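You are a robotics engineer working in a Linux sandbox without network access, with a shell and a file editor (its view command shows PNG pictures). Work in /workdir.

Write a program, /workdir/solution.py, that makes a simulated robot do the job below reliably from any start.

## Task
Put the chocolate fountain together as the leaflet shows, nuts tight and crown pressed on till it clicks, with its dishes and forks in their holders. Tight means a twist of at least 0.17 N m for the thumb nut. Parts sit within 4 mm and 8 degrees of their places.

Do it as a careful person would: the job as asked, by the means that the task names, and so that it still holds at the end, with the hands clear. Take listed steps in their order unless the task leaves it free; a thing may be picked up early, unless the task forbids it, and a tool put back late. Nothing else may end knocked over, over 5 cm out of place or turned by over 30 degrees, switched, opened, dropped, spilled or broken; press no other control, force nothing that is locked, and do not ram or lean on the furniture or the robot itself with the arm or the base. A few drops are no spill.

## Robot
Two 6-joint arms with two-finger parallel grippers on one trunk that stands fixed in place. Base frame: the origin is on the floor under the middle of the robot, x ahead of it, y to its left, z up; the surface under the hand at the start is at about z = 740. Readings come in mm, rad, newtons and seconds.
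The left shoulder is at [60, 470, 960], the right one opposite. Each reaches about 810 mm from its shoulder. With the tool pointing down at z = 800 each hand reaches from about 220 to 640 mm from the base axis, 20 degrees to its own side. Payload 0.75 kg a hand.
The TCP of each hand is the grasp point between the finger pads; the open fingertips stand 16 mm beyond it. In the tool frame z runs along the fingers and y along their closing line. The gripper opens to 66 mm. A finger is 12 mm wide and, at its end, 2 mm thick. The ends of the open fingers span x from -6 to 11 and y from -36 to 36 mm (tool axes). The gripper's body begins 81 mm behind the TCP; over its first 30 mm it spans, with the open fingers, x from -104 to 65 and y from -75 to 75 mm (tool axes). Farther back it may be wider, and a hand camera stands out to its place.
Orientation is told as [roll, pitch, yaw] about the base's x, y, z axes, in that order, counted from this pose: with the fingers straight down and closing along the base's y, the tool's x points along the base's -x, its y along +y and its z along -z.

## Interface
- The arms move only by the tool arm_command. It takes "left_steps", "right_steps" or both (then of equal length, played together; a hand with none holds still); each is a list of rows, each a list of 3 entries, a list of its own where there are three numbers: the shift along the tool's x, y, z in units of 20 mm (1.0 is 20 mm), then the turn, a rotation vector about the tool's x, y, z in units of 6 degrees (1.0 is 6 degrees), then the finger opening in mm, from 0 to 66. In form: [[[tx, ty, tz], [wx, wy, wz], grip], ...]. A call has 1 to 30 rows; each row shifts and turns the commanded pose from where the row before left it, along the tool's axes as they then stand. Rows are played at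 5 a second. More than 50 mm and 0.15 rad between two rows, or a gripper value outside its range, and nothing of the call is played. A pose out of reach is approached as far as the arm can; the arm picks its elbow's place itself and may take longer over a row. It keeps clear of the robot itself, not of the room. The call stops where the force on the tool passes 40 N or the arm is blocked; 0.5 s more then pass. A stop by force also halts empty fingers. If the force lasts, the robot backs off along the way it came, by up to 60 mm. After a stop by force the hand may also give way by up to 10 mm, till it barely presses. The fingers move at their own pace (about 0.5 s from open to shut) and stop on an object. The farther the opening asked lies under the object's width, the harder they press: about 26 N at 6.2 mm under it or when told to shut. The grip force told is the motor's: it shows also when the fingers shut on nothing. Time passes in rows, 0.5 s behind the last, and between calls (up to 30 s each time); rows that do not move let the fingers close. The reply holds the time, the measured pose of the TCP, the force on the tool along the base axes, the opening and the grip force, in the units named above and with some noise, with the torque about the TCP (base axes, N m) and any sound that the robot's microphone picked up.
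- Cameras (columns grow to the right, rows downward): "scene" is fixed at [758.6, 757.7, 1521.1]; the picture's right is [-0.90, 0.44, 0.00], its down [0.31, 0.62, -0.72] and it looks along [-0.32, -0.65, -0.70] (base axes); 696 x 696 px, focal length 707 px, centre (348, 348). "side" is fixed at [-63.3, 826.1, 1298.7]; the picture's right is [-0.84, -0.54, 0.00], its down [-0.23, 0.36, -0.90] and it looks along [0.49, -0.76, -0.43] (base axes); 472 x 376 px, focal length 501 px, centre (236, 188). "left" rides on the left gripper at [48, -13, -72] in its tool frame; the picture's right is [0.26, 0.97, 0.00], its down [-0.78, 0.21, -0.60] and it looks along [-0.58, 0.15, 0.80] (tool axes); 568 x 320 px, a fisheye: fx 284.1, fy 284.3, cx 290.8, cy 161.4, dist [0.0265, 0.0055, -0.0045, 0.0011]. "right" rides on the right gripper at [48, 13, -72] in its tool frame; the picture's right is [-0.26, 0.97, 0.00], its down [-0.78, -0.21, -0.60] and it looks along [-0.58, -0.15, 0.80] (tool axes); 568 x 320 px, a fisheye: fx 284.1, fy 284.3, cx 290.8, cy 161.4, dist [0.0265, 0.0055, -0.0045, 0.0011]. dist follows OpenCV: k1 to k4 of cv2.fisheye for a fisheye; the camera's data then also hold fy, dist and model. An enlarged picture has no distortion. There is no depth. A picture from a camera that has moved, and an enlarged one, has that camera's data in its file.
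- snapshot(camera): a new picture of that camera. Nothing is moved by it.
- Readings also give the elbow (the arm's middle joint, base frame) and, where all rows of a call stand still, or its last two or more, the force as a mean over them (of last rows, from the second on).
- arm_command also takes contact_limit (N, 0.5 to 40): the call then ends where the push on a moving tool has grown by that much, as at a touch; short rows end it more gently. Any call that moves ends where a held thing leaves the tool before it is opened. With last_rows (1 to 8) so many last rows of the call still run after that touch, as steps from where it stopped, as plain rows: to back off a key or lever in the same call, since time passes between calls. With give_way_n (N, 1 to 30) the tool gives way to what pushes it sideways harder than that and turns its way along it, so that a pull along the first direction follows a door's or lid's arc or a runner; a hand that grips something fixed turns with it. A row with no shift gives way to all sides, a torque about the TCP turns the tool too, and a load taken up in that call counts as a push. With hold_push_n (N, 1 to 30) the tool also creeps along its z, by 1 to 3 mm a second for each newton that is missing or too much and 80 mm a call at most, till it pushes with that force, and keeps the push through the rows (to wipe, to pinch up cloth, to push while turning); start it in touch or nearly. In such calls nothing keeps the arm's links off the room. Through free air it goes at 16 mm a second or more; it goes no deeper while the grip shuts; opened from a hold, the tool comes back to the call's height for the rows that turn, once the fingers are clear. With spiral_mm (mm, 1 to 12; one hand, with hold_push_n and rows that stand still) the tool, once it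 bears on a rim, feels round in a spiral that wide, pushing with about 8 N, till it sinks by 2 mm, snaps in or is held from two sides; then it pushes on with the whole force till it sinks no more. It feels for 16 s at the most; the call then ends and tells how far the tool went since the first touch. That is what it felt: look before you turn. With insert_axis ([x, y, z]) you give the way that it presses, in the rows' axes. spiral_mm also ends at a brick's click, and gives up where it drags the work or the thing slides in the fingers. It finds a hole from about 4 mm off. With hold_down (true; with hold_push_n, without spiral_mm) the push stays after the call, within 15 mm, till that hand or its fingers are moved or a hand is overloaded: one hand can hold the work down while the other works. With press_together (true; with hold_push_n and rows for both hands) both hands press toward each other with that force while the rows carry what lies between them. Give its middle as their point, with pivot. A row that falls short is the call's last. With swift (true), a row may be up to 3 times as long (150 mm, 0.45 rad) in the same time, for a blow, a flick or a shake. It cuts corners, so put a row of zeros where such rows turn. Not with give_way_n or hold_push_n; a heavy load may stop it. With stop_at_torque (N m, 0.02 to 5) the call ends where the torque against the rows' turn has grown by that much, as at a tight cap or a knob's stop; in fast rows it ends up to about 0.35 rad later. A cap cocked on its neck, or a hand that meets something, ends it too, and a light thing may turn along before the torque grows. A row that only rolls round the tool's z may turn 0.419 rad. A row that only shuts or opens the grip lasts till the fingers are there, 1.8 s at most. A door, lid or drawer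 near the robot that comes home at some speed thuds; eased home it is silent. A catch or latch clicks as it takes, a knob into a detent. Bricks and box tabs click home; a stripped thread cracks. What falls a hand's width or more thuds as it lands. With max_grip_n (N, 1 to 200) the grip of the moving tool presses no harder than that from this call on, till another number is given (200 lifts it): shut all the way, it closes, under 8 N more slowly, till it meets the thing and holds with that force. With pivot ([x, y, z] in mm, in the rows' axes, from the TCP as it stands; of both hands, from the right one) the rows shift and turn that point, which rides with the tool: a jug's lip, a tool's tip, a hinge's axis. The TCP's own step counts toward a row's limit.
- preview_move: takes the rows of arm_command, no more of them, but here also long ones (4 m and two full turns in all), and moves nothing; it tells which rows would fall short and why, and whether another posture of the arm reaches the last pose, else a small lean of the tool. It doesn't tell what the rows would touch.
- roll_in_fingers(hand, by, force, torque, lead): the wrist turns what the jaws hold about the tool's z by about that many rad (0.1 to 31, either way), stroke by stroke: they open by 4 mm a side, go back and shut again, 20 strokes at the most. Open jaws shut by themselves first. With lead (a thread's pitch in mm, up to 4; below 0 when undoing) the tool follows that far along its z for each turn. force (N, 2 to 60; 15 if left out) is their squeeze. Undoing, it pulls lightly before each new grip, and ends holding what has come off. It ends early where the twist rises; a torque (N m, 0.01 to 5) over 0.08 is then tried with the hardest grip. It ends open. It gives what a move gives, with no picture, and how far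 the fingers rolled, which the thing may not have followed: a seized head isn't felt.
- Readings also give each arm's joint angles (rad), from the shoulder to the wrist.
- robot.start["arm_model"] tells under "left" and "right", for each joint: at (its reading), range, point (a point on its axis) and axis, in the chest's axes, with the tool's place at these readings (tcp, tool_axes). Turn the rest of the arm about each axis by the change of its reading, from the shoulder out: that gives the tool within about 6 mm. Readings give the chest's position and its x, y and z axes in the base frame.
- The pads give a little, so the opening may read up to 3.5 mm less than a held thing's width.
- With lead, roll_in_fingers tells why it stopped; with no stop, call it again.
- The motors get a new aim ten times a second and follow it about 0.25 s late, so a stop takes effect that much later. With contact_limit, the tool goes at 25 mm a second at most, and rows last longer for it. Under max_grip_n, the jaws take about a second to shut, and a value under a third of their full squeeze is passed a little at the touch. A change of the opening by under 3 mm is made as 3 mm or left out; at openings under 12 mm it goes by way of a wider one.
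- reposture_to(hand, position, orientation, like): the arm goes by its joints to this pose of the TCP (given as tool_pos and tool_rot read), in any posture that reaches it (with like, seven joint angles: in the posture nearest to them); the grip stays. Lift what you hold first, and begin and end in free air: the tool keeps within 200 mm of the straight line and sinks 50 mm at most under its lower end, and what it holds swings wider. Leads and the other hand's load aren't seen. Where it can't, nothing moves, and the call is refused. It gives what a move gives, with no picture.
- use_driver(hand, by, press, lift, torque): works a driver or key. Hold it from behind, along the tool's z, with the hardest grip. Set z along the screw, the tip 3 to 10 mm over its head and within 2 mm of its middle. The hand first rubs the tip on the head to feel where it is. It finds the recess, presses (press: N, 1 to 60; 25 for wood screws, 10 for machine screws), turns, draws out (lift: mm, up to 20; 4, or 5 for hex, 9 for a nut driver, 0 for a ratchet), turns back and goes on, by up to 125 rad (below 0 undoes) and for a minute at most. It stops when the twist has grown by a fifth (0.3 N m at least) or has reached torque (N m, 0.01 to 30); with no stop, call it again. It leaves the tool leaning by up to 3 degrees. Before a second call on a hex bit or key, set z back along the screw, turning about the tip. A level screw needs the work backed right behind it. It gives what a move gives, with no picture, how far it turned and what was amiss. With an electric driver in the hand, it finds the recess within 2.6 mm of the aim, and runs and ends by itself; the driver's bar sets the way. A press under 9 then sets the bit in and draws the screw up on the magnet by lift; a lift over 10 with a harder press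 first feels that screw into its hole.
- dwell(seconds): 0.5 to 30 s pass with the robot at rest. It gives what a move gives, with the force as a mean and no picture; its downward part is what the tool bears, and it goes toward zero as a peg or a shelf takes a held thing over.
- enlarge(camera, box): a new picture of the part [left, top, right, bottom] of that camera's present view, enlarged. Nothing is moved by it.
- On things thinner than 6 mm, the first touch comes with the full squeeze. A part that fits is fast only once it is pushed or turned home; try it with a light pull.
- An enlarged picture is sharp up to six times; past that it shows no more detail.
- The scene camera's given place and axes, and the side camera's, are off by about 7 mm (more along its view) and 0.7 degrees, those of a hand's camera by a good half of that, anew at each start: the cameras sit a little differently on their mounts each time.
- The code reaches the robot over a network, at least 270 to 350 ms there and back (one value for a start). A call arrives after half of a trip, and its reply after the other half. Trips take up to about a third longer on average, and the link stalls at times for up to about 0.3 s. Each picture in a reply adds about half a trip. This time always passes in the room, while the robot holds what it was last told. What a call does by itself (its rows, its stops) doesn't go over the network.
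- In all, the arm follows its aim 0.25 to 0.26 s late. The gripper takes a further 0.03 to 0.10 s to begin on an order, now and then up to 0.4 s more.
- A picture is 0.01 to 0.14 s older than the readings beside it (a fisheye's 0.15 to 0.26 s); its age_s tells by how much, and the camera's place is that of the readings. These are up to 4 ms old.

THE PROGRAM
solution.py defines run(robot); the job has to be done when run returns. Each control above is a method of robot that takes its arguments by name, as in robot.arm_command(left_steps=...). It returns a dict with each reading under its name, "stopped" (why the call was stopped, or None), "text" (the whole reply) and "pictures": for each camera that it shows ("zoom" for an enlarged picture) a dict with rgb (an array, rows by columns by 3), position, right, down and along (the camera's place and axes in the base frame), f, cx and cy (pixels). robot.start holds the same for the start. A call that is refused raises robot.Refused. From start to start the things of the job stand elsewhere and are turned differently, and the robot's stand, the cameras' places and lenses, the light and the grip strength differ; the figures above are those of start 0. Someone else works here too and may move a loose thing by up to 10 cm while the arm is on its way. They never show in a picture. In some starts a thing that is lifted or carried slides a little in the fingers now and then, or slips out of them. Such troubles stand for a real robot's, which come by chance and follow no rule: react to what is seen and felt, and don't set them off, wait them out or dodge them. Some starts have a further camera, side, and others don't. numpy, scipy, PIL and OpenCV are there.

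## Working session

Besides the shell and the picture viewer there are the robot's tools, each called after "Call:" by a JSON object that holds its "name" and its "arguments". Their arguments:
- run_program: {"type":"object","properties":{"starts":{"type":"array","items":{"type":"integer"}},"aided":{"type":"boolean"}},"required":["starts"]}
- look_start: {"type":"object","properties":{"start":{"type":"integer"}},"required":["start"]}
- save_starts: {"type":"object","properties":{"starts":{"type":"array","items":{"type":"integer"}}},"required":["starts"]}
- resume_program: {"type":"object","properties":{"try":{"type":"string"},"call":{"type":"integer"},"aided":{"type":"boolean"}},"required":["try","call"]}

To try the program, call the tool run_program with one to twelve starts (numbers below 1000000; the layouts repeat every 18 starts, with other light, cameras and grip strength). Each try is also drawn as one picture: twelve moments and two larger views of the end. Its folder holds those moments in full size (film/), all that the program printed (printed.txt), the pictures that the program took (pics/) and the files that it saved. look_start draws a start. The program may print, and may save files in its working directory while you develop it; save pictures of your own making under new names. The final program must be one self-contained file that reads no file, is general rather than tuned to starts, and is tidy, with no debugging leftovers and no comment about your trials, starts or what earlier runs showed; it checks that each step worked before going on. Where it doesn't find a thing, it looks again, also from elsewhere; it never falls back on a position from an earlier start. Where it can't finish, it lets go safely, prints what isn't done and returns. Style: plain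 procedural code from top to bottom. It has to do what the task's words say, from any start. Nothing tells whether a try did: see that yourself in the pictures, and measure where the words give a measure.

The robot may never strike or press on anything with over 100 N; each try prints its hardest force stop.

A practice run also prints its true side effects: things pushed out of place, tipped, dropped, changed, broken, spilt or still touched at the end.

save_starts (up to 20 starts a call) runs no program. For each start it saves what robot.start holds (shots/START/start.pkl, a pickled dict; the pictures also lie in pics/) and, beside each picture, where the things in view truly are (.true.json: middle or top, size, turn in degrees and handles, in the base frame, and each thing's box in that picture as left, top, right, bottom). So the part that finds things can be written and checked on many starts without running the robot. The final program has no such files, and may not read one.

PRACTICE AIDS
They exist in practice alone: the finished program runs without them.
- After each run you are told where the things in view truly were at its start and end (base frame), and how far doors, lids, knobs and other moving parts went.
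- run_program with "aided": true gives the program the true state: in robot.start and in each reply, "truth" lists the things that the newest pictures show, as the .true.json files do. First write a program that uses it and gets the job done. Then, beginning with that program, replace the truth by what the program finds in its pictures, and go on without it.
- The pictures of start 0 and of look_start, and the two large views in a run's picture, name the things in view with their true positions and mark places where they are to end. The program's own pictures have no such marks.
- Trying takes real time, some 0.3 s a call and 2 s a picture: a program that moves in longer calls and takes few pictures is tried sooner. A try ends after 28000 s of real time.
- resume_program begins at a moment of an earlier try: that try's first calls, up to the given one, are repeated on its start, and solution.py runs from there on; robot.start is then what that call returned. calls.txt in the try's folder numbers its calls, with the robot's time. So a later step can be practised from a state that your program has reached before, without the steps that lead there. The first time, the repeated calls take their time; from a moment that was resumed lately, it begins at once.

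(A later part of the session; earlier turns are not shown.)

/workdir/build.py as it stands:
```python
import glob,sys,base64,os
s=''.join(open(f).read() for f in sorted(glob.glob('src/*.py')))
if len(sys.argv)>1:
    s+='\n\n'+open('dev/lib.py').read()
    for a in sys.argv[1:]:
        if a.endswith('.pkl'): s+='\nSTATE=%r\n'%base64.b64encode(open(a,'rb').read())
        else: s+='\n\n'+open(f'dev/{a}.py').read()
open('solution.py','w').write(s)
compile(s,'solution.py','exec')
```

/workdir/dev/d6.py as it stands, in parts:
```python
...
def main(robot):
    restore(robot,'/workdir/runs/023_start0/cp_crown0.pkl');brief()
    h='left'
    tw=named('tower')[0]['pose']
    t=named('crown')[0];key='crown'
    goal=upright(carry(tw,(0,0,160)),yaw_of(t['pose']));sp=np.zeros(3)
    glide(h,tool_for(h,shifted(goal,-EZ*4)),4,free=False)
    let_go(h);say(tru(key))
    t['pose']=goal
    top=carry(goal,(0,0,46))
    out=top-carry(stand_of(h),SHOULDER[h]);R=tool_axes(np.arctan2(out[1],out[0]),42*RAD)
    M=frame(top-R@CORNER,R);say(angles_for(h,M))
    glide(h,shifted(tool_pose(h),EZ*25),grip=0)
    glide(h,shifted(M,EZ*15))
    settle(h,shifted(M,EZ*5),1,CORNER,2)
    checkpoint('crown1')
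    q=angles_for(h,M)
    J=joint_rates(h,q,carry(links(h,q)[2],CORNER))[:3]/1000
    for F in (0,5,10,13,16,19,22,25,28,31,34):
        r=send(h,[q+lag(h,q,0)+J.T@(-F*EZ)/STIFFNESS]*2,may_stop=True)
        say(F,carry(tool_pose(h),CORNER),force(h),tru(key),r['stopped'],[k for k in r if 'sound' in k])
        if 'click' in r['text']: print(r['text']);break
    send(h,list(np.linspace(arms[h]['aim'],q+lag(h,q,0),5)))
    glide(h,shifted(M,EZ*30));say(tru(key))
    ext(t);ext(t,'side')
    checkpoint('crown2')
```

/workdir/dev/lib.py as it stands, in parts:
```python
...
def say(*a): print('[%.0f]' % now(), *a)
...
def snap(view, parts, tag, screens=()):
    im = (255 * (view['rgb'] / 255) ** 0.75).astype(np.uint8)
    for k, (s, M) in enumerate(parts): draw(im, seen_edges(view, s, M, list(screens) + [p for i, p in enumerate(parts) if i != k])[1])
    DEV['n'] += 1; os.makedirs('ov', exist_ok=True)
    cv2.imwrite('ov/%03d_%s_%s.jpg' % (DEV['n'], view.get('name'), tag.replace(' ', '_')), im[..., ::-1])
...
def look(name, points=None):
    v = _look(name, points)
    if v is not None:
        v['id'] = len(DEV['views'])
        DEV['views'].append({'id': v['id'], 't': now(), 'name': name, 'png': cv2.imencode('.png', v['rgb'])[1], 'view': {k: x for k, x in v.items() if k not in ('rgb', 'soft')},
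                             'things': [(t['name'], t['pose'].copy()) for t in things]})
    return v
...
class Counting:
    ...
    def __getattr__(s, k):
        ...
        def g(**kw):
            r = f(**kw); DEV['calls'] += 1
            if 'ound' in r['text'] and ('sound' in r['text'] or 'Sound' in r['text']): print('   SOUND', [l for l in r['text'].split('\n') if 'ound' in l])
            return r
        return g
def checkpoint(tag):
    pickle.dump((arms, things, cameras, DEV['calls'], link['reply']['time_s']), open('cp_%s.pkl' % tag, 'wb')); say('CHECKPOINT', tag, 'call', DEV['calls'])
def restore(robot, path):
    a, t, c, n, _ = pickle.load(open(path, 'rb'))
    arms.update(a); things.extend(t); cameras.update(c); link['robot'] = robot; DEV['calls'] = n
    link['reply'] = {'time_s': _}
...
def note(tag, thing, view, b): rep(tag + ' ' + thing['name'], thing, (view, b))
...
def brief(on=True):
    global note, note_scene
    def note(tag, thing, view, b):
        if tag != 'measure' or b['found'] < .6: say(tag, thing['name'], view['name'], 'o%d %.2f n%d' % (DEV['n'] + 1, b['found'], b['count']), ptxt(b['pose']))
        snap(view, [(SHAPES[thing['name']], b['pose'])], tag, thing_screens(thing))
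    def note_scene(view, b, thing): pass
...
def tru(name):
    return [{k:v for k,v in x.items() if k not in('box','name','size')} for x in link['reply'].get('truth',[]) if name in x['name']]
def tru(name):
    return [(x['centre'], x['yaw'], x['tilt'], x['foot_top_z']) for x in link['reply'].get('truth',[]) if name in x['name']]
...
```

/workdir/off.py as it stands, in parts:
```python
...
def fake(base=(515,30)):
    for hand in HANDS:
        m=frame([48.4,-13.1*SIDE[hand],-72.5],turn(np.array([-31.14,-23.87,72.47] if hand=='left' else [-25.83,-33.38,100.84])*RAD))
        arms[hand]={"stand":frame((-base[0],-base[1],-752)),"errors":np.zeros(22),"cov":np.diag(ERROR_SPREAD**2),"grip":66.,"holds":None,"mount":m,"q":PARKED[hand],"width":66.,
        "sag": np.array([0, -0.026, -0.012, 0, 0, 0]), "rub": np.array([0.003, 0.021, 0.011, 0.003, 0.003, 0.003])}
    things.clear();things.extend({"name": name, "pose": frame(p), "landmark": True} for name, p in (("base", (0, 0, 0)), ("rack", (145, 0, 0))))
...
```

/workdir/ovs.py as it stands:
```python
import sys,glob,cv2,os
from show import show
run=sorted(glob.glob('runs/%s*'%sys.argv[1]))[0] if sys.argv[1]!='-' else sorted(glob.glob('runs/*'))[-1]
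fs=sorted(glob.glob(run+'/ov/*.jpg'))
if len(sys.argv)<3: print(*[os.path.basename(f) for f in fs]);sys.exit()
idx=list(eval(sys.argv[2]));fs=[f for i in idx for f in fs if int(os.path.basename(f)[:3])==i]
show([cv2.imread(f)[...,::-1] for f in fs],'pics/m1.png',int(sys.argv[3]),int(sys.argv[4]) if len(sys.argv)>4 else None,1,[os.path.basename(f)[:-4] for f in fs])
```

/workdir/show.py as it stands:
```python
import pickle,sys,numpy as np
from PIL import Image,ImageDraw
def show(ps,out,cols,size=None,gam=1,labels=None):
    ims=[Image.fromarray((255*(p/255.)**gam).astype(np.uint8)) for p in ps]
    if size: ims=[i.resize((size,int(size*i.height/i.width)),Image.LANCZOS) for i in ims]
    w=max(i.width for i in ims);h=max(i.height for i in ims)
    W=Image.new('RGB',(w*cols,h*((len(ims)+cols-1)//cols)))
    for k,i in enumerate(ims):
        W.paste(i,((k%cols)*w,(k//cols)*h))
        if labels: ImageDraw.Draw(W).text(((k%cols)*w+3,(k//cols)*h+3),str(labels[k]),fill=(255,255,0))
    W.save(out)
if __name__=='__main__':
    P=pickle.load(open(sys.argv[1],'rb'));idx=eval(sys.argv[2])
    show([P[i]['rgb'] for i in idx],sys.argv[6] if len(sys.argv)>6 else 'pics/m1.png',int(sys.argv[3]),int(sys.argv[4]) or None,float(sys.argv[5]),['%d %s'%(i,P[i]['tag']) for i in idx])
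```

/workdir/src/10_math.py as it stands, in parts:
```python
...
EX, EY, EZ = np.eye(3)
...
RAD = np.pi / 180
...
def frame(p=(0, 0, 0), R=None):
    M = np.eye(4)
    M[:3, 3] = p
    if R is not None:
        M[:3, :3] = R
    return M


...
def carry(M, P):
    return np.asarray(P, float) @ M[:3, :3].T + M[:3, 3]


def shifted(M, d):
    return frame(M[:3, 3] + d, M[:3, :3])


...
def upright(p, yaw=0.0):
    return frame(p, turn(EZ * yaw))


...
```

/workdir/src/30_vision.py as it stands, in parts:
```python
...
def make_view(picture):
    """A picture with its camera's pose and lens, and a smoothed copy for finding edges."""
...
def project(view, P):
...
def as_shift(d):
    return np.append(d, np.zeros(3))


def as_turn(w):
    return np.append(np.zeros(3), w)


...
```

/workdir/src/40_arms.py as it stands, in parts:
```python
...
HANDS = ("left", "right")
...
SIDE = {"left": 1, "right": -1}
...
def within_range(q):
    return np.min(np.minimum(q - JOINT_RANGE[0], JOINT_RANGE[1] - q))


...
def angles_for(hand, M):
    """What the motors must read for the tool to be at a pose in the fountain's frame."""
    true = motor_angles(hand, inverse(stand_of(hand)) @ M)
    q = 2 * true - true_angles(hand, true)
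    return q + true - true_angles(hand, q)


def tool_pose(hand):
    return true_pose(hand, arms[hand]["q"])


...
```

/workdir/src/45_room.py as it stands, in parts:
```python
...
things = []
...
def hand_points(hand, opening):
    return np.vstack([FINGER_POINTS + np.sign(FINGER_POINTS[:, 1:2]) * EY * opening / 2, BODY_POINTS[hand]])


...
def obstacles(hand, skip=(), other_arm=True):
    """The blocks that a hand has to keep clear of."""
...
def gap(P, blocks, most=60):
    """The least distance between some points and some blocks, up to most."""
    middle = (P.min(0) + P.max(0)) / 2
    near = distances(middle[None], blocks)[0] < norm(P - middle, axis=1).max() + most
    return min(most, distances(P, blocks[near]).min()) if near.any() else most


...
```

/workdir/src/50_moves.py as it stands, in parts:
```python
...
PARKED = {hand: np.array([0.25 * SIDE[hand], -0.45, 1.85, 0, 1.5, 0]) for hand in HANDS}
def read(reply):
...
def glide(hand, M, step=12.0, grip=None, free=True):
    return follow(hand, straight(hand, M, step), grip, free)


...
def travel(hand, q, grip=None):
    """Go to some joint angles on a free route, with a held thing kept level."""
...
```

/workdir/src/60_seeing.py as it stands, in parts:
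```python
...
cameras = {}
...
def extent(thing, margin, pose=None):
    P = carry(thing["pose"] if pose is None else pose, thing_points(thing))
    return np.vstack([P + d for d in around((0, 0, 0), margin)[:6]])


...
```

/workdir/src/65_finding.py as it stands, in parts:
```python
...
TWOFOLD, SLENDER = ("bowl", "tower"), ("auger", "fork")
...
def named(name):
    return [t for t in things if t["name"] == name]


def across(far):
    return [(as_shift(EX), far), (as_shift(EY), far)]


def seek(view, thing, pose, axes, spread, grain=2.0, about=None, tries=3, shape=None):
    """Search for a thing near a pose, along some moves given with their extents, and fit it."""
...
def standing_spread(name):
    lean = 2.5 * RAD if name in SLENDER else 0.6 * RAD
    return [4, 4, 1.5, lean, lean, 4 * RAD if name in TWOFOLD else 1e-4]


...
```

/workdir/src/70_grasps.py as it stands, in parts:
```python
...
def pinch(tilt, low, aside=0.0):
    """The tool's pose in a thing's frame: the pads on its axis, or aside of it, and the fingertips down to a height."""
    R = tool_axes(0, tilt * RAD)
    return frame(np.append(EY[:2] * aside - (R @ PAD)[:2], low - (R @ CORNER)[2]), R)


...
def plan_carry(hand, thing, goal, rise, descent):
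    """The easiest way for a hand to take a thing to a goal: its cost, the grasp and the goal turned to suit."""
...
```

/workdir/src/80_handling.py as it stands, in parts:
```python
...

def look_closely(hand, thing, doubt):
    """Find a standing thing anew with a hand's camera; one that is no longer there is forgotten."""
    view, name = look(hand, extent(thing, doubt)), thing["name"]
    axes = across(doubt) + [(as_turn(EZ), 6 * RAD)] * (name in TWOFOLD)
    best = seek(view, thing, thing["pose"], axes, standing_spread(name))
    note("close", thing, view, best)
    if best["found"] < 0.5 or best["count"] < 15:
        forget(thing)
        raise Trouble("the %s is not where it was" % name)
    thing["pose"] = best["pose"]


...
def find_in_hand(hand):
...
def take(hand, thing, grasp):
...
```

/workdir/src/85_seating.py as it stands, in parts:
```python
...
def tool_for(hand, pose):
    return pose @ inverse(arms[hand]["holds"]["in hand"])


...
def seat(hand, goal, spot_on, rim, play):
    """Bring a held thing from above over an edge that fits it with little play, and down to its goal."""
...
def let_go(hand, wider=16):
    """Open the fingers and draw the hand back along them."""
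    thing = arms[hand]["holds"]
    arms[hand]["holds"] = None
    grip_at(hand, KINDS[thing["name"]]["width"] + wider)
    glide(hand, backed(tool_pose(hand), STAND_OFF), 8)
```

View /workdir/runs/024_start0/film.png

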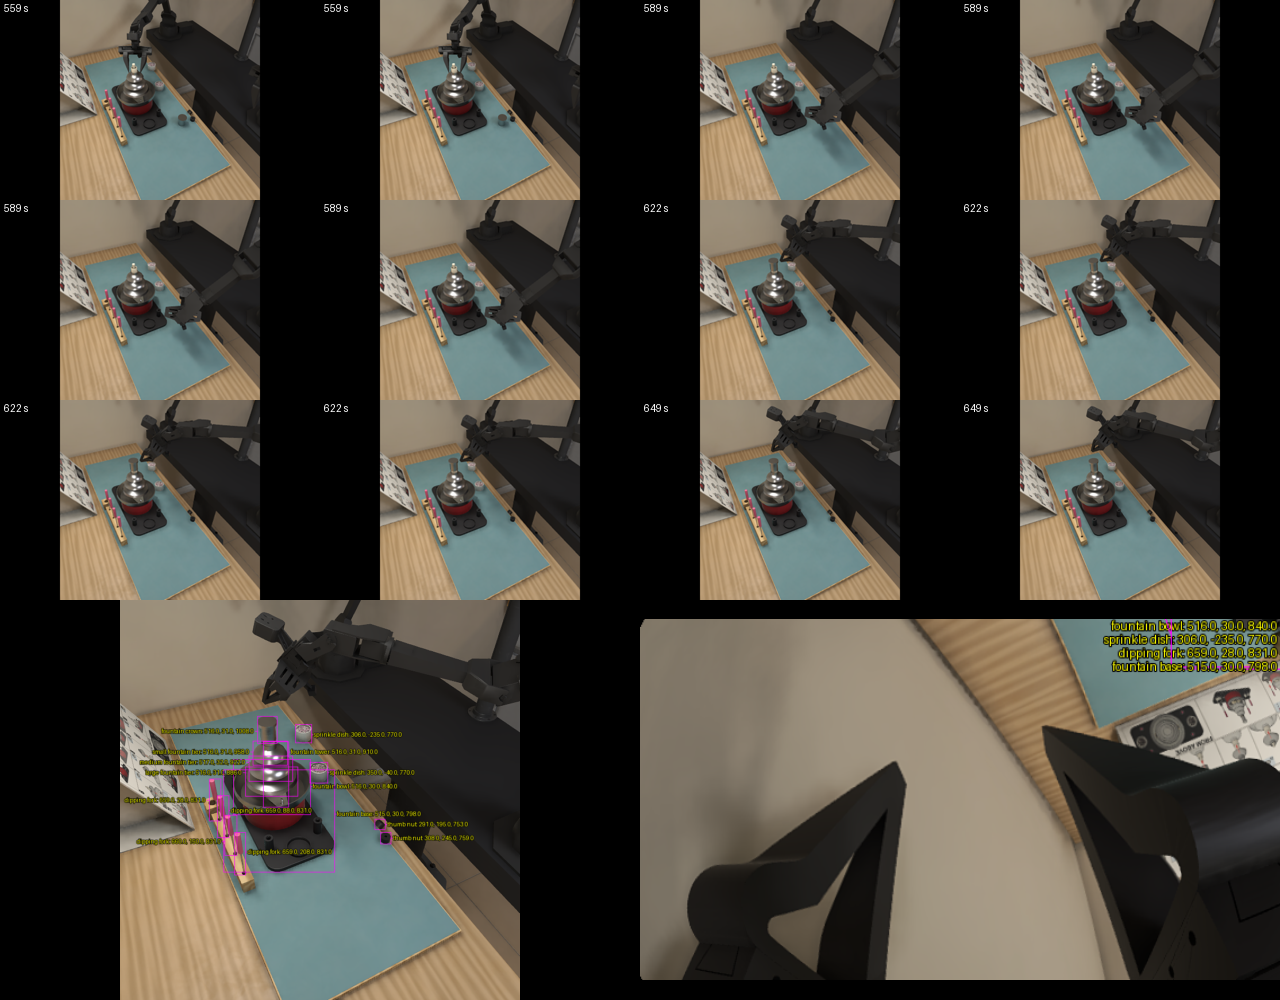

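```bash
cd /workdir && python3 - <<'E'
s=open('dev/lib.py').read()
a=s.index("            if 'ound' in r['text']");b=s.index("            return r\n",a)
s=s[:a]+"""            odd = [l for l in r['text'].split('\\n') if l and not re.match(r'(time_s|left_|right_|chest |(left|right) joints allow|truth|stopped)', l)]
            if odd and k not in ('enlarge', 'snapshot'): print('   TEXT', [l[:160] for l in odd], [x for x in r if not re.match('left|right|chest|time_s|text|stopped|pictures|truth', x)])
"""+s[b:]
open('dev/lib.py','w').write(s)
s=open('dev/d6.py').read()
s=s.replace("(0,5,10,13,16,19,22,25,28,31,34)","(0,3,5,7,9,11,13,16,20,25)")
open('dev/d6.py','w').write(s)
E
python3 build.py d6
```

```text
(no output)
```

Call:
{"name": "resume_program", "arguments": {"try": "runs/023_start0", "call": 346}}

```text
start 0: the program ran to its end; ended at 648 s after 21 calls; force stops 0; side effects: none; picture: runs/025_start0/film.png
truly, at the start (base frame, mm): fountain bowl middle [549.0, 384.0, 770.0], turned 89.0 degrees; fountain tower middle [319.0, 385.0, 837.0], turned -104.0 degrees; fountain auger middle [660.0, -30.0, 845.0], turned -90.0 degrees; large fountain tier middle [581.0, -239.0, 769.0], turned -93.0 degrees; medium fountain tier middle [602.0, -394.0, 769.0], turned -155.0 degrees; small fountain tier middle [425.0, -227.0, 769.0], turned 113.0 degrees; sprinkle dish middle [350.0, -40.0, 770.0], turned -90.0 degrees; sprinkle dish middle [306.0, -235.0, 770.0], turned 94.0 degrees; dipping fork middle [658.0, 208.0, 831.0], turned -90.0 degrees; dipping fork middle [660.0, 150.0, 831.0], turned -90.0 degrees; dipping fork middle [658.0, 88.0, 831.0], turned -90.0 degrees; dipping fork middle [659.0, 28.0, 831.0], turned -90.0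 degrees; thumb nut middle [292.0, 195.0, 753.0], turned 79.0 degrees; thumb nut middle [308.0, 245.0, 759.0], turned -57.0 degrees; fountain crown middle [369.0, 241.0, 775.0], turned -37.0 degrees; fountain base middle [515.0, 30.0, 798.0], turned -90.0 degrees
truly, at the end (base frame, mm): fountain bowl middle [516.0, 29.0, 840.0], turned 90.0 degrees; fountain tower middle [516.0, 31.0, 910.0], turned -90.0 degrees; large fountain tier middle [516.0, 31.0, 886.0], turned 0.0 degrees; medium fountain tier middle [516.0, 32.0, 922.0], turned -89.0 degrees; small fountain tier middle [515.0, 31.0, 958.0], turned 61.0 degrees; sprinkle dish middle [350.0, -40.0, 770.0], turned -90.0 degrees; sprinkle dish middle [306.0, -235.0, 770.0], turned 94.0 degrees; dipping fork middle [659.0, 208.0, 831.0], turned -91.0 degrees; dipping fork middle [660.0, 150.0, 831.0], turned -90.0 degrees; dipping fork middle [659.0, 88.0, 831.0], turned -91.0 degrees; dipping fork middle [659.0, 28.0, 831.0], turned -91.0 degrees; thumb nut middle [291.0, 195.0, 753.0], turned 79.0 degrees; thumb nut middle [308.0, 245.0, 759.0], turned -57.0 degrees; fountain crown middle [516.0, 31.0, 1008.0], turned 45.0 degrees; fountain base middle [515.0, 30.0, 798.0], turned -90.0 degrees; fountain parts board middle [495.0, 30.0, 766.0], turned -90.0 degrees
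[622] []
[622] [-0.76  0.52  1.03  0.01  0.88 -0.01]
[630] CHECKPOINT crown1 call 353
[631] 0 [  0.85  -0.37 281.38] [-0.8  0.5  0.2] [] None []
[632] 3 [  0.62  -0.2  281.28] [ 3.  -3.3  3.9] [] None []
[634] 5 [  0.84  -0.09 280.98] [ 4.4 -4.3  6.7] [] None []
   TEXT ['heard: snap'] ['heard']
[635] 7 [ -0.24   0.67 279.92] [-2.   2.2  2.1] [] None []
[636] 9 [ -0.34   0.67 279.92] [-0.3  0.3  5.6] [] None []
[638] 11 [ -0.32   0.69 279.82] [ 1.6 -1.6  8.7] [] None []
[639] 13 [ -0.32   0.69 279.72] [ 2.5 -1.6 12.1] [] None []
[640] 16 [  0.09   0.75 279.64] [ 6.9 -6.8 19. ] [] None []
[642] 20 [  0.06   0.92 279.54] [ 1.6 -1.4 18.4] [] None []
[643] 25 [ -0.04   1.02 279.54] [ 8.5 -9.1 27.9] [] None []
[647] []
[647] ext scene v0 found 0.82 n 248 [  0.63  -0.02 232.24] lean [0.03 0.07] yaw 135.04 sd [0.47 1.35 0.96] [0.29 0.22 2.86]
[647] ext side v1 found 0.67 n 146 [  1.28  -0.24 232.85] lean [-0.    0.04] yaw 135.04 sd [1.32 1.82 0.64] [0.37 0.32 2.86]
[647] CHECKPOINT crown2 call 367
```

```bash
cd /workdir; python3 - <<'E'
s=open('src/80_handling.py').read()
s=s.replace('''def look_closely(hand, thing, doubt):
    """Find a standing thing anew with a hand's camera; one that is no longer there is forgotten."""
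    view, name = look(hand, extent(thing, doubt)), thing["name"]
    axes = across(doubt) + [(as_turn(EZ), 6 * RAD)] * (name in TWOFOLD)
    best = seek(view, thing, thing["pose"], axes, standing_spread(name))
''','''def find_lean(thing):
    """Find from the fixed cameras how a slender thing leans in its hole."""
    views = [view for view in (look(name, extent(thing, 20)) for name in cameras if cameras[name].get("known")) if view is not None]
    start = frame(thing["pose"][:3, 3])
    fits = [seek(view, thing, start, [(as_turn(e), 6 * RAD) for e in (EX, EY)], [1, 1, 0.7, 2 * RAD, 2 * RAD, 1e-4], 1.0, start[:3, 3]) for view in views]
    for v, f in zip(views, fits): note("lean", thing, v, f)
    good = [f for f in fits if f["found"] > 0.5 and f["count"] > 10]
    if good:
        thing["pose"] = max(good, key=lambda f: f["found"] * np.sqrt(f["count"]))["pose"]
    return bool(good)


def look_closely(hand, thing, doubt):
    """Find a standing thing anew with a hand's camera; one that is no longer there is forgotten."""
    view, name = look(hand, extent(thing, doubt)), thing["name"]
    if name in SLENDER:
        best = seek(view, thing, thing["pose"], [(as_shift(tool_pose(hand)[:3, 1]), doubt)], [0.8, 0.8, 1.5, 0.5 * RAD, 0.5 * RAD, 1e-4], 1.0)
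    else:
        axes = across(doubt) + [(as_turn(EZ), 6 * RAD)] * (name in TWOFOLD)
        best = seek(view, thing, thing["pose"], axes, standing_spread(name))
''')
open('src/80_handling.py','w').write(s)
s=open('src/65_finding.py').read()
s=s.replace('''    lean = 2.5 * RAD if name in SLENDER else 0.6 * RAD
    return [4, 4, 1.5, lean, lean, 4''','''    return [4, 4, 1.5, 0.6 * RAD, 0.6 * RAD, 4''')
open('src/65_finding.py','w').write(s)
E
cat > dev/d6.py <<'E'
def move(h,t,goal,rise,des,rim,play,key):
    if t['name'] in SLENDER: find_lean(t)
    cost,gr,goal=plan_carry(h,t,goal,rise,des);say(t['name'],h,cost,np.arccos(-gr[2,2])/RAD)
    w=take(h,t,gr);say('width',w)
    glide(h,shifted(tool_pose(h),EZ*rise),6,free=False)
    find_in_hand(h);say(tru(key))
    travel(h,angles_for(h,tool_for(h,shifted(goal,EZ*des))))
    sp=np.zeros(3)
    try: seat(h,goal,sp,rim,play)
    except Trouble as e: say(e);raise
    let_go(h);say(tru(key))
def main(robot):
    restore(robot,'/workdir/runs/025_start0/cp_crown2.pkl');brief()
    d=sorted(named('dish'),key=lambda t:-t['pose'][1,3])
    move('left',d[0],frame((0,152,12)),40,40,8,1.5,'dish')
    move('right',d[1],frame((0,-152,12)),40,40,8,1.5,'dish')
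    checkpoint('dish')
    f=sorted(named('fork'),key=lambda t:-t['pose'][1,3])
    move('left',f[0],frame((-64,-124,12)),45,55,40,2,'fork')
    checkpoint('fork1')
    travel('left',PARKED['left'])
    snap(look('scene',extent(f[0],20)),[],'f')
    move('right',f[0],frame((64,-124,12)),50,55,40,2,'fork')
    checkpoint('fork2')
E
python3 build.py d6
```

```text
(no output)
```

Call:
{"name": "resume_program", "arguments": {"try": "runs/025_start0", "call": 367, "aided": true}}

```text
start 0: the program crashed; ended at 802 s after 88 calls; force stops 1, the hardest at 40 N; side effects: cf fork is still touched; cf tower is still touched; picture: runs/026_start0/film.png
truly, at the start (base frame, mm): fountain bowl middle [549.0, 384.0, 770.0], turned 89.0 degrees; fountain tower middle [319.0, 385.0, 837.0], turned -104.0 degrees; fountain auger middle [660.0, -30.0, 845.0], turned -90.0 degrees; large fountain tier middle [581.0, -239.0, 769.0], turned -93.0 degrees; medium fountain tier middle [602.0, -394.0, 769.0], turned -155.0 degrees; small fountain tier middle [425.0, -227.0, 769.0], turned 113.0 degrees; sprinkle dish middle [350.0, -40.0, 770.0], turned -90.0 degrees; sprinkle dish middle [306.0, -235.0, 770.0], turned 94.0 degrees; dipping fork middle [658.0, 208.0, 831.0], turned -90.0 degrees; dipping fork middle [660.0, 150.0, 831.0], turned -90.0 degrees; dipping fork middle [658.0, 88.0, 831.0], turned -90.0 degrees; dipping fork middle [659.0, 28.0, 831.0], turned -90.0 degrees; thumb nut middle [292.0, 195.0, 753.0], turned 79.0 degrees; thumb nut middle [308.0, 245.0, 759.0], turned -57.0 degrees; fountain crown middle [369.0, 241.0, 775.0], turned -37.0 degrees; fountain base middle [515.0, 30.0, 798.0], turned -90.0 degrees
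truly, at the end (base frame, mm): fountain bowl middle [513.0, 28.0, 840.0], turned 90.0 degrees; fountain tower middle [453.0, -24.0, 915.0], turned -51.0 degrees; fountain auger middle [457.0, -17.0, 903.0], turned -22.0 degrees; large fountain tier middle [459.0, -14.0, 897.0], turned -63.0 degrees; medium fountain tier middle [448.0, -30.0, 924.0], turned -63.0 degrees; small fountain tier middle [437.0, -47.0, 953.0], turned 103.0 degrees; sprinkle dish middle [515.0, 180.0, 782.0], turned -75.0 degrees; sprinkle dish middle [514.0, -123.0, 782.0], turned -151.0 degrees; dipping fork middle [498.0, -58.0, 905.0], turned -79.0 degrees; dipping fork middle [660.0, 150.0, 831.0], turned -90.0 degrees; dipping fork middle [659.0, 87.0, 831.0], turned -91.0 degrees; dipping fork middle [659.0, 27.0, 831.0], turned -91.0 degrees; thumb nut middle [291.0, 195.0, 753.0], turned 79.0 degrees; thumb nut middle [308.0, 245.0, 759.0], turned -57.0 degrees; fountain crown middle [403.0, -128.0, 781.0], turned -176.0 degrees; fountain base middle [514.0, 29.0, 798.0], turned -90.0 degrees
TEXT ['heard: thud'] ['heard']
[787] measure fork scene o30 0.00 n0 [-20.41 -96.52  75.86] lean [-3.22 -0.63] yaw 16.62
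[787] measure fork left o31 0.31 n74 [-20.47 -96.22  75.  ] lean [-3.88 -0.06] yaw 16.63
[787] measure fork side o32 0.25 n38 [-19.77 -96.15  75.91] lean [-4.09 -1.14] yaw 16.63
[787] MEASURED [-20.41 -96.52  75.86] lean [-3.22 -0.63] yaw 16.62 [2. 2. 2.] [2. 2. 2.]
[792] measure fork scene o33 0.00 n0 [-21.86 -98.26  74.81] lean [-2.88 -0.45] yaw 16.67
[792] measure fork left o34 0.31 n63 [-22.17 -97.5   74.9 ] lean [-3.65 -0.25] yaw 16.67
[792] measure fork side o35 0.24 n38 [-22.49 -98.64  74.77] lean [-2.78 -0.41] yaw 16.66
[792] MEASURED [-21.86 -98.26  74.81] lean [-2.88 -0.45] yaw 16.67 [2. 2. 2.] [2. 2. 2.]
   TEXT ['stops so far: 1, the hardest at 40 N'] ['stops so far']
[802] the left arm was stopped in row 8 (left hand): the force on the tool passed its limit at 40 N (the readings are from after the stop); the commanded pose is now the measured one
Traceback (most recent call last):
  File "solution.py", line 1571, in run
    try: main(Counting(robot))
         ~~~~^^^^^^^^^^^^^^^^^
  File "solution.py", line 1620, in main
    move('left',f[0],frame((-64,-124,12)),45,55,40,2,'fork')
    ~~~~^^^^^^^^^^^^^^^^^^^^^^^^^^^^^^^^^^^^^^^^^^^^^^^^^^^^
  File "solution.py", line 1610, in move
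    try: seat(h,goal,sp,rim,play)
         ~~~~^^^^^^^^^^^^^^^^^^^^
  File "solution.py", line 1493, in seat
    if feel_in(hand, goal, spot_on, rim, play, 5):
       ~~~~~~~^^^^^^^^^^^^^^^^^^^^^^^^^^^^^^^^^^^
  File "solution.py", line 1472, in feel_in
    glide(hand, tool_for(hand, shifted(aim, EZ * (rim - 7))), 3, free=False)
    ~~~~~^^^^^^^^^^^^^^^^^^^^^^^^^^^^^^^^^^^^^^^^^^^^^^^^^^^^^^^^^^^^^^^^^^^
  File "solution.py", line 883, in glide
    return follow(hand, straight(hand, M, step), grip, free)
  File "solution.py", line 850, in follow
    reply = send(hand, aims + [aims[-1], path[-1] + lag(hand, path[-1], 0)], grips, **options)
  File "solution.py", line 831, in send
    raise Trouble("the %s arm was %s" % (hand, reply["stopped"]))
<run_path>.Trouble: the left arm was stopped in row 8 (left hand): the force on the tool passed its limit at 40 N (the readings are from after the stop); the commanded pose is now the measured one
```

```bash
cd /workdir && head -48 runs/026_start0/printed.txt | cut -c1-220; python3 ovs.py 026
```

```text
[647] dish left 2.9882009447851514 14.999999999999995
[655] close dish left o1 0.87 n263 [-165.14  -70.07   -0.81] lean [-0.1  -0.03] yaw -0.00
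[659] close dish left o2 0.87 n275 [-165.08  -70.24   -0.67] lean [-0.1 -0.1] yaw -0.00
[666] miss [-0.18 -0.26 -0.54]
[668] width 49.7
[671] held dish left o3 0.71 n272 [-165.    -70.7    35.14] lean [-0.39  0.03] yaw -0.12
[671] [([350.0, -40.0, 806.0], -90.0, 0, [788.0, 824.0]), ([306.0, -235.0, 770.0], 94.0, 0, [752.0, 788.0])]
[682] MEASURED [ -2.41 152.3   25.89] lean [ 0.63 -0.09] yaw 14.91 [0.13 0.17 0.15] [0.26 0.23 1.3 ]
[685] MEASURED [ -0.55 151.97  24.94] lean [0.05 0.2 ] yaw 14.99 [0.13 0.17 0.15] [0.26 0.23 1.31]
[694] peck aim [0. 0.] hover [-0.81 -0.63  9.83] got [ 1.09 -0.16  0.62] 62] lean [-0.06 -0.07] yaw 15.29 [ 2.8 -1.9 -1. ]
[696] MEASURED [  1.02 151.45  12.25] lean [-0.21 -0.14] yaw 15.19 [0.13 0.16 0.16] [0.25 0.21 1.31]
[703] [([516.0, 181.0, 782.0], -75.0, 0, [764.0, 800.0]), ([306.0, -235.0, 770.0], 94.0, 0, [752.0, 788.0])]
[703] dish right 3.124072374973037 15.000000000000018
[712] close dish right o13 0.83 n268 [-208.32 -264.64   -0.98] lean [-0.2 -0.1] yaw -176.00
[716] close dish right o14 0.83 n276 [-208.63 -264.62   -1.25] lean [-0.19 -0.17] yaw -176.00
[720] miss [1.02 0.88 0.76]
[722] width 49.9
[725] held dish right o15 0.59 n276 [-204.68 -261.74   38.76] lean [-1.16 -0.1 ] yaw -175.95
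[725] [([516.0, 181.0, 782.0], -75.0, 0, [764.0, 800.0]), ([310.0, -231.0, 811.0], 93.0, 1, [792.0, 830.0])]
[735] measure dish side o18 0.00 n0 [   0.21 -153.04   25.75] lean [-0.03  0.11] yaw -59.75
[735] MEASURED [  -1.48 -153.17   27.13] lean [0.5  0.49] yaw -59.73 [0.23 0.23 0.2 ] [0.36 0.33 1.46]
[739] measure dish side o21 0.00 n0 [   0.29 -151.3    25.03] lean [-0.04 -0.11] yaw -60.00
[739] MEASURED [   0.35 -151.45   25.15] lean [ 0.09 -0.13] yaw -59.99 [0.23 0.23 0.2 ] [0.36 0.33 1.46]
[748] peck aim [0. 0.] hover [-0.22  0.48  9.36] got [-0.59 -0.37  1.07] 7] lean [-0.18  0.04] yaw -59.88 [-1.2 -2.1 -1.1]
[750] measure dish side o24 0.00 n0 [   0.99 -151.06   12.78] lean [-0.34 -0.13] yaw -59.99
[750] MEASURED [   0.72 -151.3    12.26] lean [-0.12 -0.19] yaw -59.99 [0.25 0.2  0.18] [0.37 0.35 1.46]
[756] [([516.0, 181.0, 782.0], -75.0, 0, [764.0, 800.0]), ([516.0, -121.0, 782.0], -151.0, 0, [764.0, 800.0])]
[756] CHECKPOINT dish call 427
[756] lean fork scene o25 0.92 n122 [144.45 177.71   0.01] lean [-0.65 -0.86] yaw -0.00
[756] lean fork side o26 0.93 n68 [144.96 179.95   0.22] lean [-0.63 -1.98] yaw -0.02
[756] fork left 1.4051141190803595 45.0
[762] close fork left o27 0.83 n92 [144.67 177.84   0.32] lean [-1.06 -1.19] yaw -0.01
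[766] close fork left o28 0.82 n94 [144.83 177.95   0.72] lean [-1.12 -1.36] yaw -0.01
[774] miss [-0.06  0.01 -1.38]
[775] width 10.8
[778] held fork left o29 0.83 n60 [145.43 178.91  44.91] lean [-1.46 -0.97] yaw 0.35
[778] [([658.0, 209.0, 876.0], -90.0, 2, [796.0, 955.0]), ([660.0, 150.0, 831.0], -90.0, 0, [752.0, 910.0]), ([659.0, 87.0, 831.0], -91.0, 2, [752.0, 910.0]), ([659.0, 27.0, 831.0], -91.0, 2, [752.0, 910.0])]
   TEXT ['heard: pop'] ['heard']
   TEXT ['heard: thud'] ['heard']
[787] measure fork scene o30 0.00 n0 [-20.41 -96.52  75.86] lean [-3.22 -0.63] yaw 16.62
[787] measure fork left o31 0.31 n74 [-20.47 -96.22  75.  ] lean [-3.88 -0.06] yaw 16.63
[787] measure fork side o32 0.25 n38 [-19.77 -96.15  75.91] lean [-4.09 -1.14] yaw 16.63
[787] MEASURED [-20.41 -96.52  75.86] lean [-3.22 -0.63] yaw 16.62 [2. 2. 2.] [2. 2. 2.]
[792] measure fork scene o33 0.00 n0 [-21.86 -98.26  74.81] lean [-2.88 -0.45] yaw 16.67
[792] measure fork left o34 0.31 n63 [-22.17 -97.5   74.9 ] lean [-3.65 -0.25] yaw 16.67
[792] measure fork side o35 0.24 n38 [-22.49 -98.64  74.77] lean [-2.78 -0.41] yaw 16.66
[792] MEASURED [-21.86 -98.26  74.81] lean [-2.88 -0.45] yaw 16.67 [2. 2. 2.] [2. 2. 2.]
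   TEXT ['stops so far: 1, the hardest at 40 N'] ['stops so far']
001_left_close.jpg 002_left_close.jpg 003_left_held.jpg 004_scene_measure.jpg 005_left_measure.jpg 006_side_measure.jpg 007_scene_measure.jpg 008_left_measure.jpg 009_side_measure.jpg 010_scene_measure.jpg 011_left_measure.jpg 012_side_measure.jpg 013_right_close.jpg 014_right_close.jpg 015_right_held.jpg 016_scene_measure.jpg 017_right_measure.jpg 018_side_measure.jpg 019_scene_measure.jpg 020_right_measure.jpg 021_side_measure.jpg 022_scene_measure.jpg 023_right_measure.jpg 024_side_measure.jpg 025_scene_lean.jpg 026_side_lean.jpg 027_left_close.jpg 028_left_close.jpg 029_left_held.jpg 030_scene_measure.jpg 031_left_measure.jpg 032_side_measure.jpg 033_scene_measure.jpg 034_left_measure.jpg 035_side_measure.jpg
```

View /workdir/runs/026_start0/film.png

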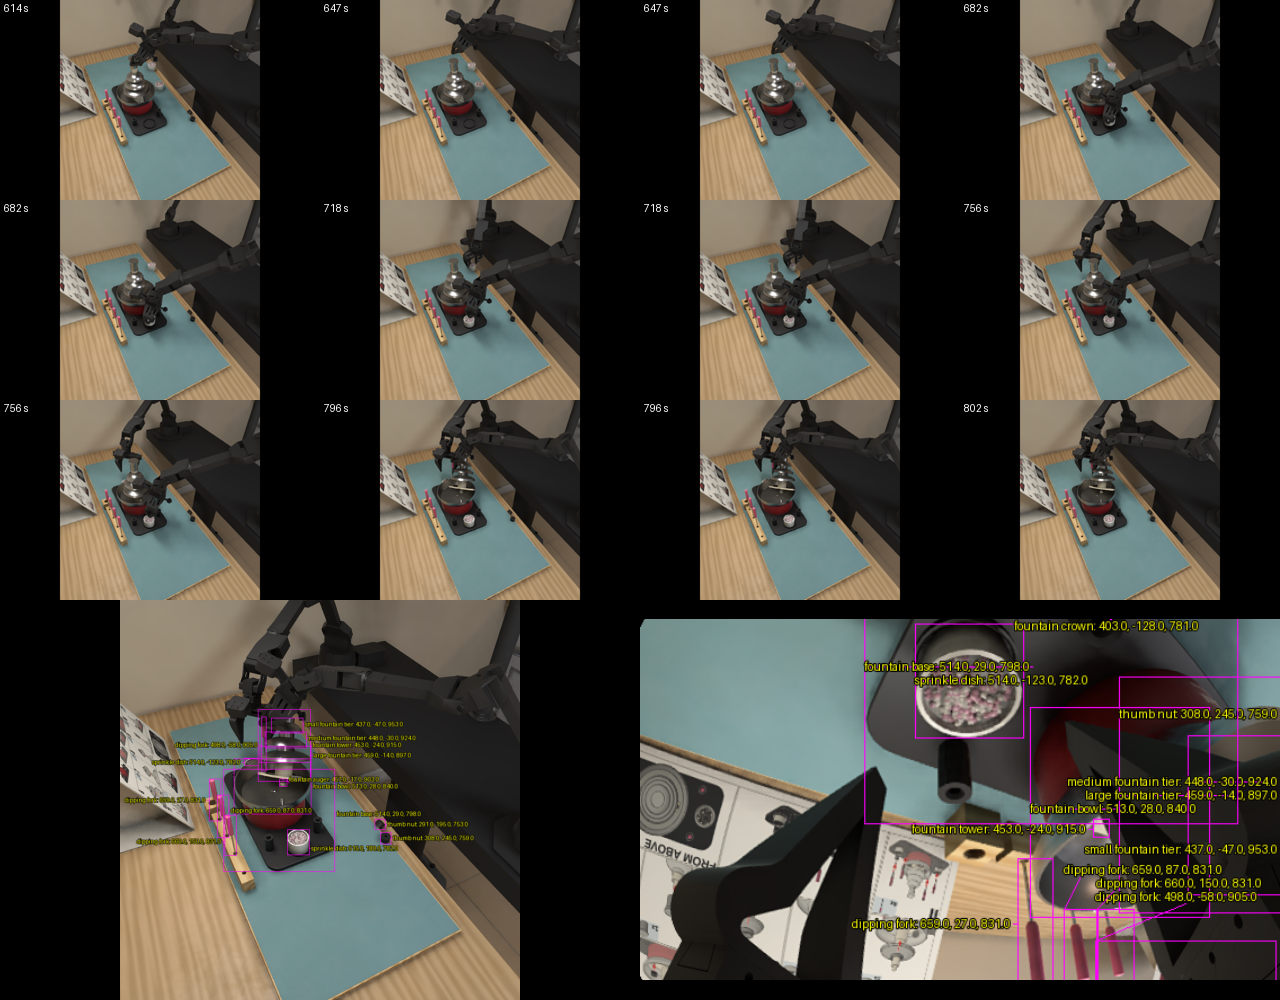

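```bash
cd /workdir; cat geo0.py | head -30; cat > t13.py <<'E'
exec(open('off.py').read())
from show import show
ims=[]
for s,c in ((0,'scene'),(3,'scene'),(1,'scene'),(17,'scene')):
    st=pickle.load(open('shots/%d/start.pkl'%s,'rb'));v=make_view(st['pictures'][c])
    im=(255*(v['rgb']/255)**.45).astype(np.uint8)
    for x,z,col in ((140,833,(0,255,0)),(180,833,(255,0,0)),(260,740,(0,0,255))):
        for y in range(-600,601,20):
            u=project(v,np.array([x,y,z]));cv2.circle(im,tuple(u.astype(int).tolist()),1,col,-1)
    ims.append(im)
show(ims,'pics/m1.png',2,640,1)
E
python3 t13.py
```

```text
import pickle,json,glob,time,sys
for f in sorted(glob.glob('src/*.py')): exec(compile(open(f).read(),f,'exec'))
from show import show
np.set_printoptions(suppress=True,linewidth=200,precision=2)
shp=make_shape
def truth(s):
    allt={}
    for f in glob.glob(f'shots/{s}/pics/*.true.json'):
        for x in json.load(open(f))['things']: allt[(x['name'],tuple(x['centre']))]=x
    return list(allt.values())
def draw(v,uvs,im=None,col=(0,255,0)):
    im=v['rgb'].copy() if im is None else im
    for p in uvs:
        if abs(p[0])<5000 and abs(p[1])<5000: cv2.circle(im,(int(round(p[0]*16)),int(round(p[1]*16))),12,col,-1,cv2.LINE_AA,4)
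    return im
def rpose(r,h):
    a=r[h+'_tool_rot'];return frame(r[h+'_tool_pos'],turn(EZ*a[2])@turn(EY*a[1])@turn(EX*a[0])@DOWN)
```

View /workdir/pics/m1.png

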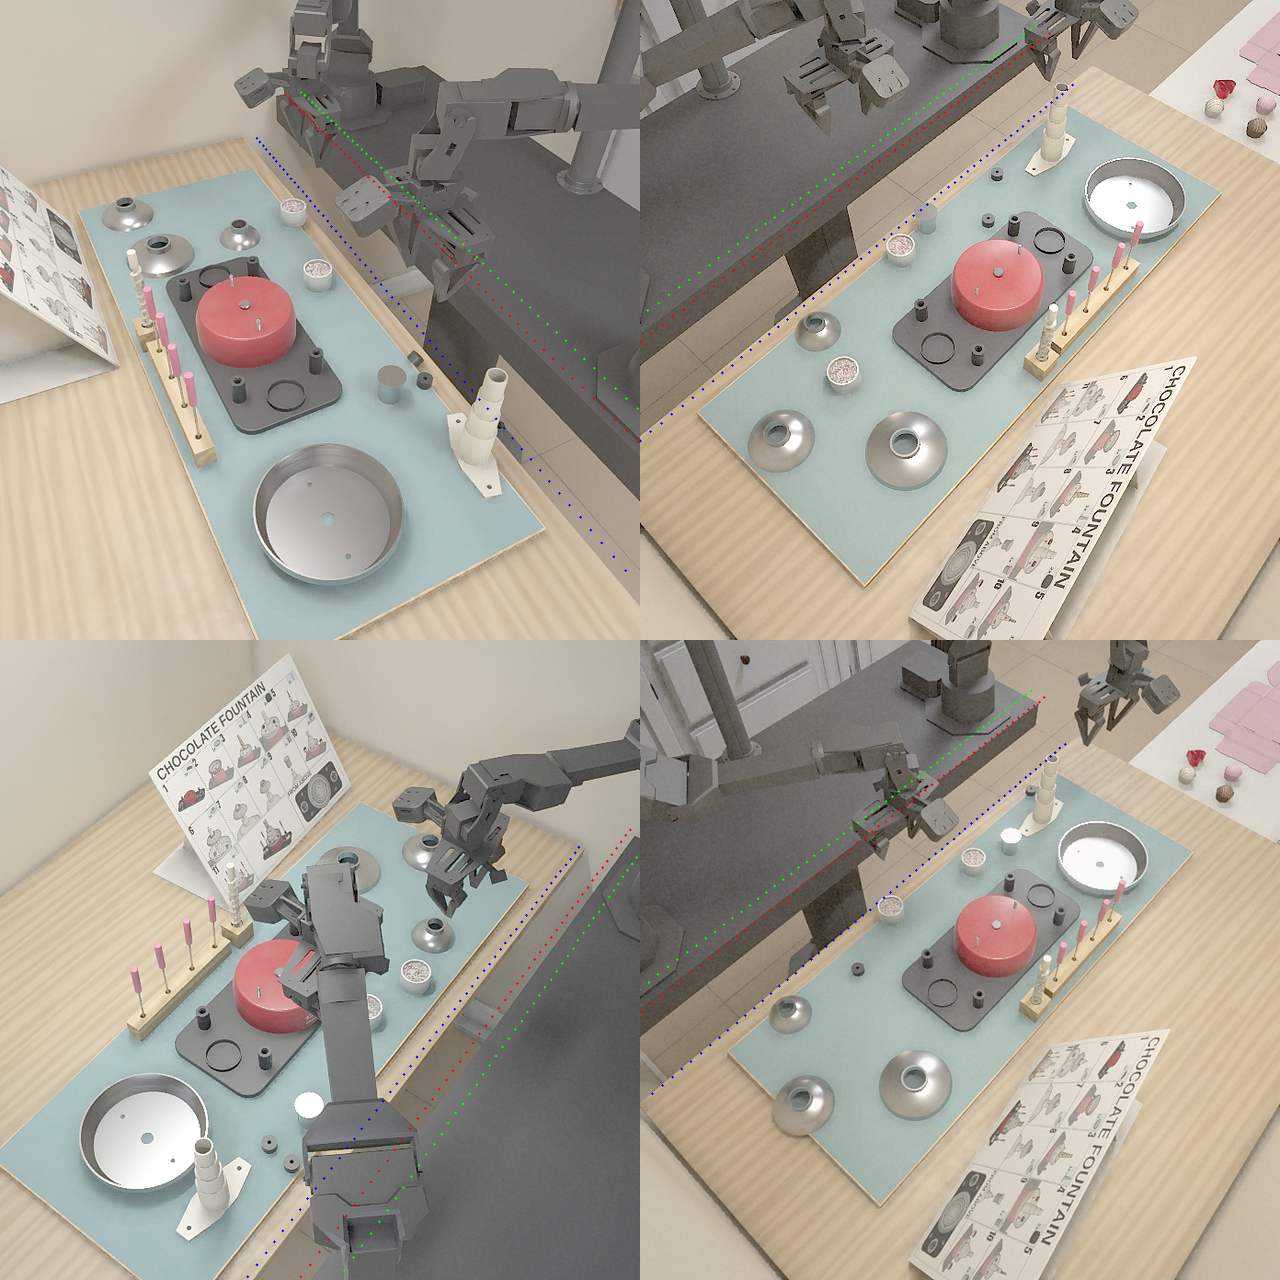

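```bash
cd /workdir && cat > t14.py <<'E'
exec(open('off.py').read())
for base in ((515,30),(515,-20),(465,-20)):
  fake(base);things.append({'name':'bowl','pose':frame((0,0,70))});things.append({'name':'tower','pose':frame((0,0,73))})
  for h in HANDS:
    s=SIDE[h];B=obstacles(h,other_arm=False);B=np.vstack([b for b in B if not(b[4]==3)])
    H=np.arange(-130,51,10)
    if base==(515,30) and h=='left':
      print('            ',' '.join('%4d'%x for x in H))
      for zc in (84,88):
        for tilt in (30,32,34,36,38):
          P=hand_points(h,30)
          print(zc,tilt,'room ',' '.join('%4.1f'%min(9.9,gap(carry(upright((0,56*s,0),s*x*RAD)@pinch(tilt,zc),P),B)) for x in H))
    print(base,h,' '.join('%4.2f'%within_range(angles_for(h,upright((0,56*s,0),s*x*RAD)@pinch(34,84))) for x in H))
E
python3 t14.py
```

```text
             -130 -120 -110 -100  -90  -80  -70  -60  -50  -40  -30  -20  -10    0   10   20   30   40   50
84 30 room  -1.3 -4.7 -0.6  1.3  2.0  2.0 -0.9 -4.7 -1.3 -0.0 -0.0 -0.0 -4.1 -7.9 -9.8 -11.8 -16.0 -16.7 -17.2
84 32 room   0.1 -0.0  2.4  4.9  6.0  4.9  2.4 -0.0  0.1 -0.7 -0.7 -0.4 -2.4 -7.5 -9.8 -12.4 -15.9 -17.0 -16.1
84 34 room  -0.2  0.5  1.8  4.4  6.0  4.4  1.8  0.5 -0.2 -1.0 -1.1 -0.5 -0.7 -6.7 -9.7 -12.1 -16.5 -17.0 -15.8
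84 36 room  -0.5 -0.3  1.3  3.9  5.9  3.9  1.3 -0.3 -0.5 -1.2 -1.3 -0.7 -0.3 -5.6 -9.1 -11.7 -15.8 -17.9 -16.6
84 38 room  -1.1 -1.0  1.0  3.5  4.8  3.5  1.0 -1.0 -1.1 -1.4 -1.5 -1.1 -0.4 -4.2 -8.8 -12.3 -15.8 -19.0 -18.1
88 30 room  -1.3 -3.6 -0.6  1.3  2.0  2.0 -0.9 -3.6 -1.3  4.0  4.0  1.7 -4.1 -7.9 -9.0 -11.8 -15.3 -16.7 -17.2
88 32 room   0.5 -0.0  4.2  6.3  7.0  6.8  3.9 -0.0  0.5  3.3  3.3  2.8 -2.4 -7.5 -8.8 -12.0 -15.9 -17.0 -16.1
88 34 room   2.6  2.9  4.2  6.2  8.8  6.2  4.2  2.9  2.6  2.6  2.6  2.6 -0.7 -6.7 -8.2 -12.1 -16.5 -17.0 -15.8
88 36 room   1.9  2.1  3.6  5.4  8.1  5.4  3.6  2.1  1.9  1.9  1.9  1.9  0.3 -5.6 -8.7 -11.4 -15.6 -16.8 -16.5
88 38 room   1.1  1.3  2.9  4.6  7.4  4.6  2.9  1.3  1.1  1.1  1.1  1.1  1.1 -4.2 -8.8 -11.4 -15.8 -17.8 -16.9
(515, 30) left -0.35 0.11 0.22 0.31 0.38 0.43 0.39 0.28 0.20 0.17 0.20 0.28 0.40 0.43 0.38 0.31 0.22 0.11 -0.35
(515, 30) right -0.35 -0.35 -0.10 0.15 0.24 0.31 0.35 0.35 0.29 0.29 0.34 0.36 0.31 0.25 0.17 -0.04 -0.35 -0.35 -0.35
(515, -20) left -0.35 -0.35 0.02 0.19 0.27 0.33 0.38 0.33 0.27 0.27 0.31 0.39 0.35 0.29 0.21 0.10 -0.35 -0.35 -0.35
(515, -20) right -0.35 0.05 0.20 0.29 0.36 0.41 0.40 0.29 0.21 0.19 0.22 0.31 0.42 0.41 0.35 0.27 0.18 -0.02 -0.35
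(465, -20) left 0.05 0.20 0.29 0.36 0.42 0.43 0.31 0.22 0.17 0.18 0.25 0.35 0.45 0.40 0.34 0.26 0.16 -0.11 -0.35
(465, -20) right 0.22 0.31 0.38 0.44 0.50 0.41 0.28 0.18 0.11 0.10 0.16 0.26 0.39 0.51 0.45 0.39 0.32 0.23 0.12
```

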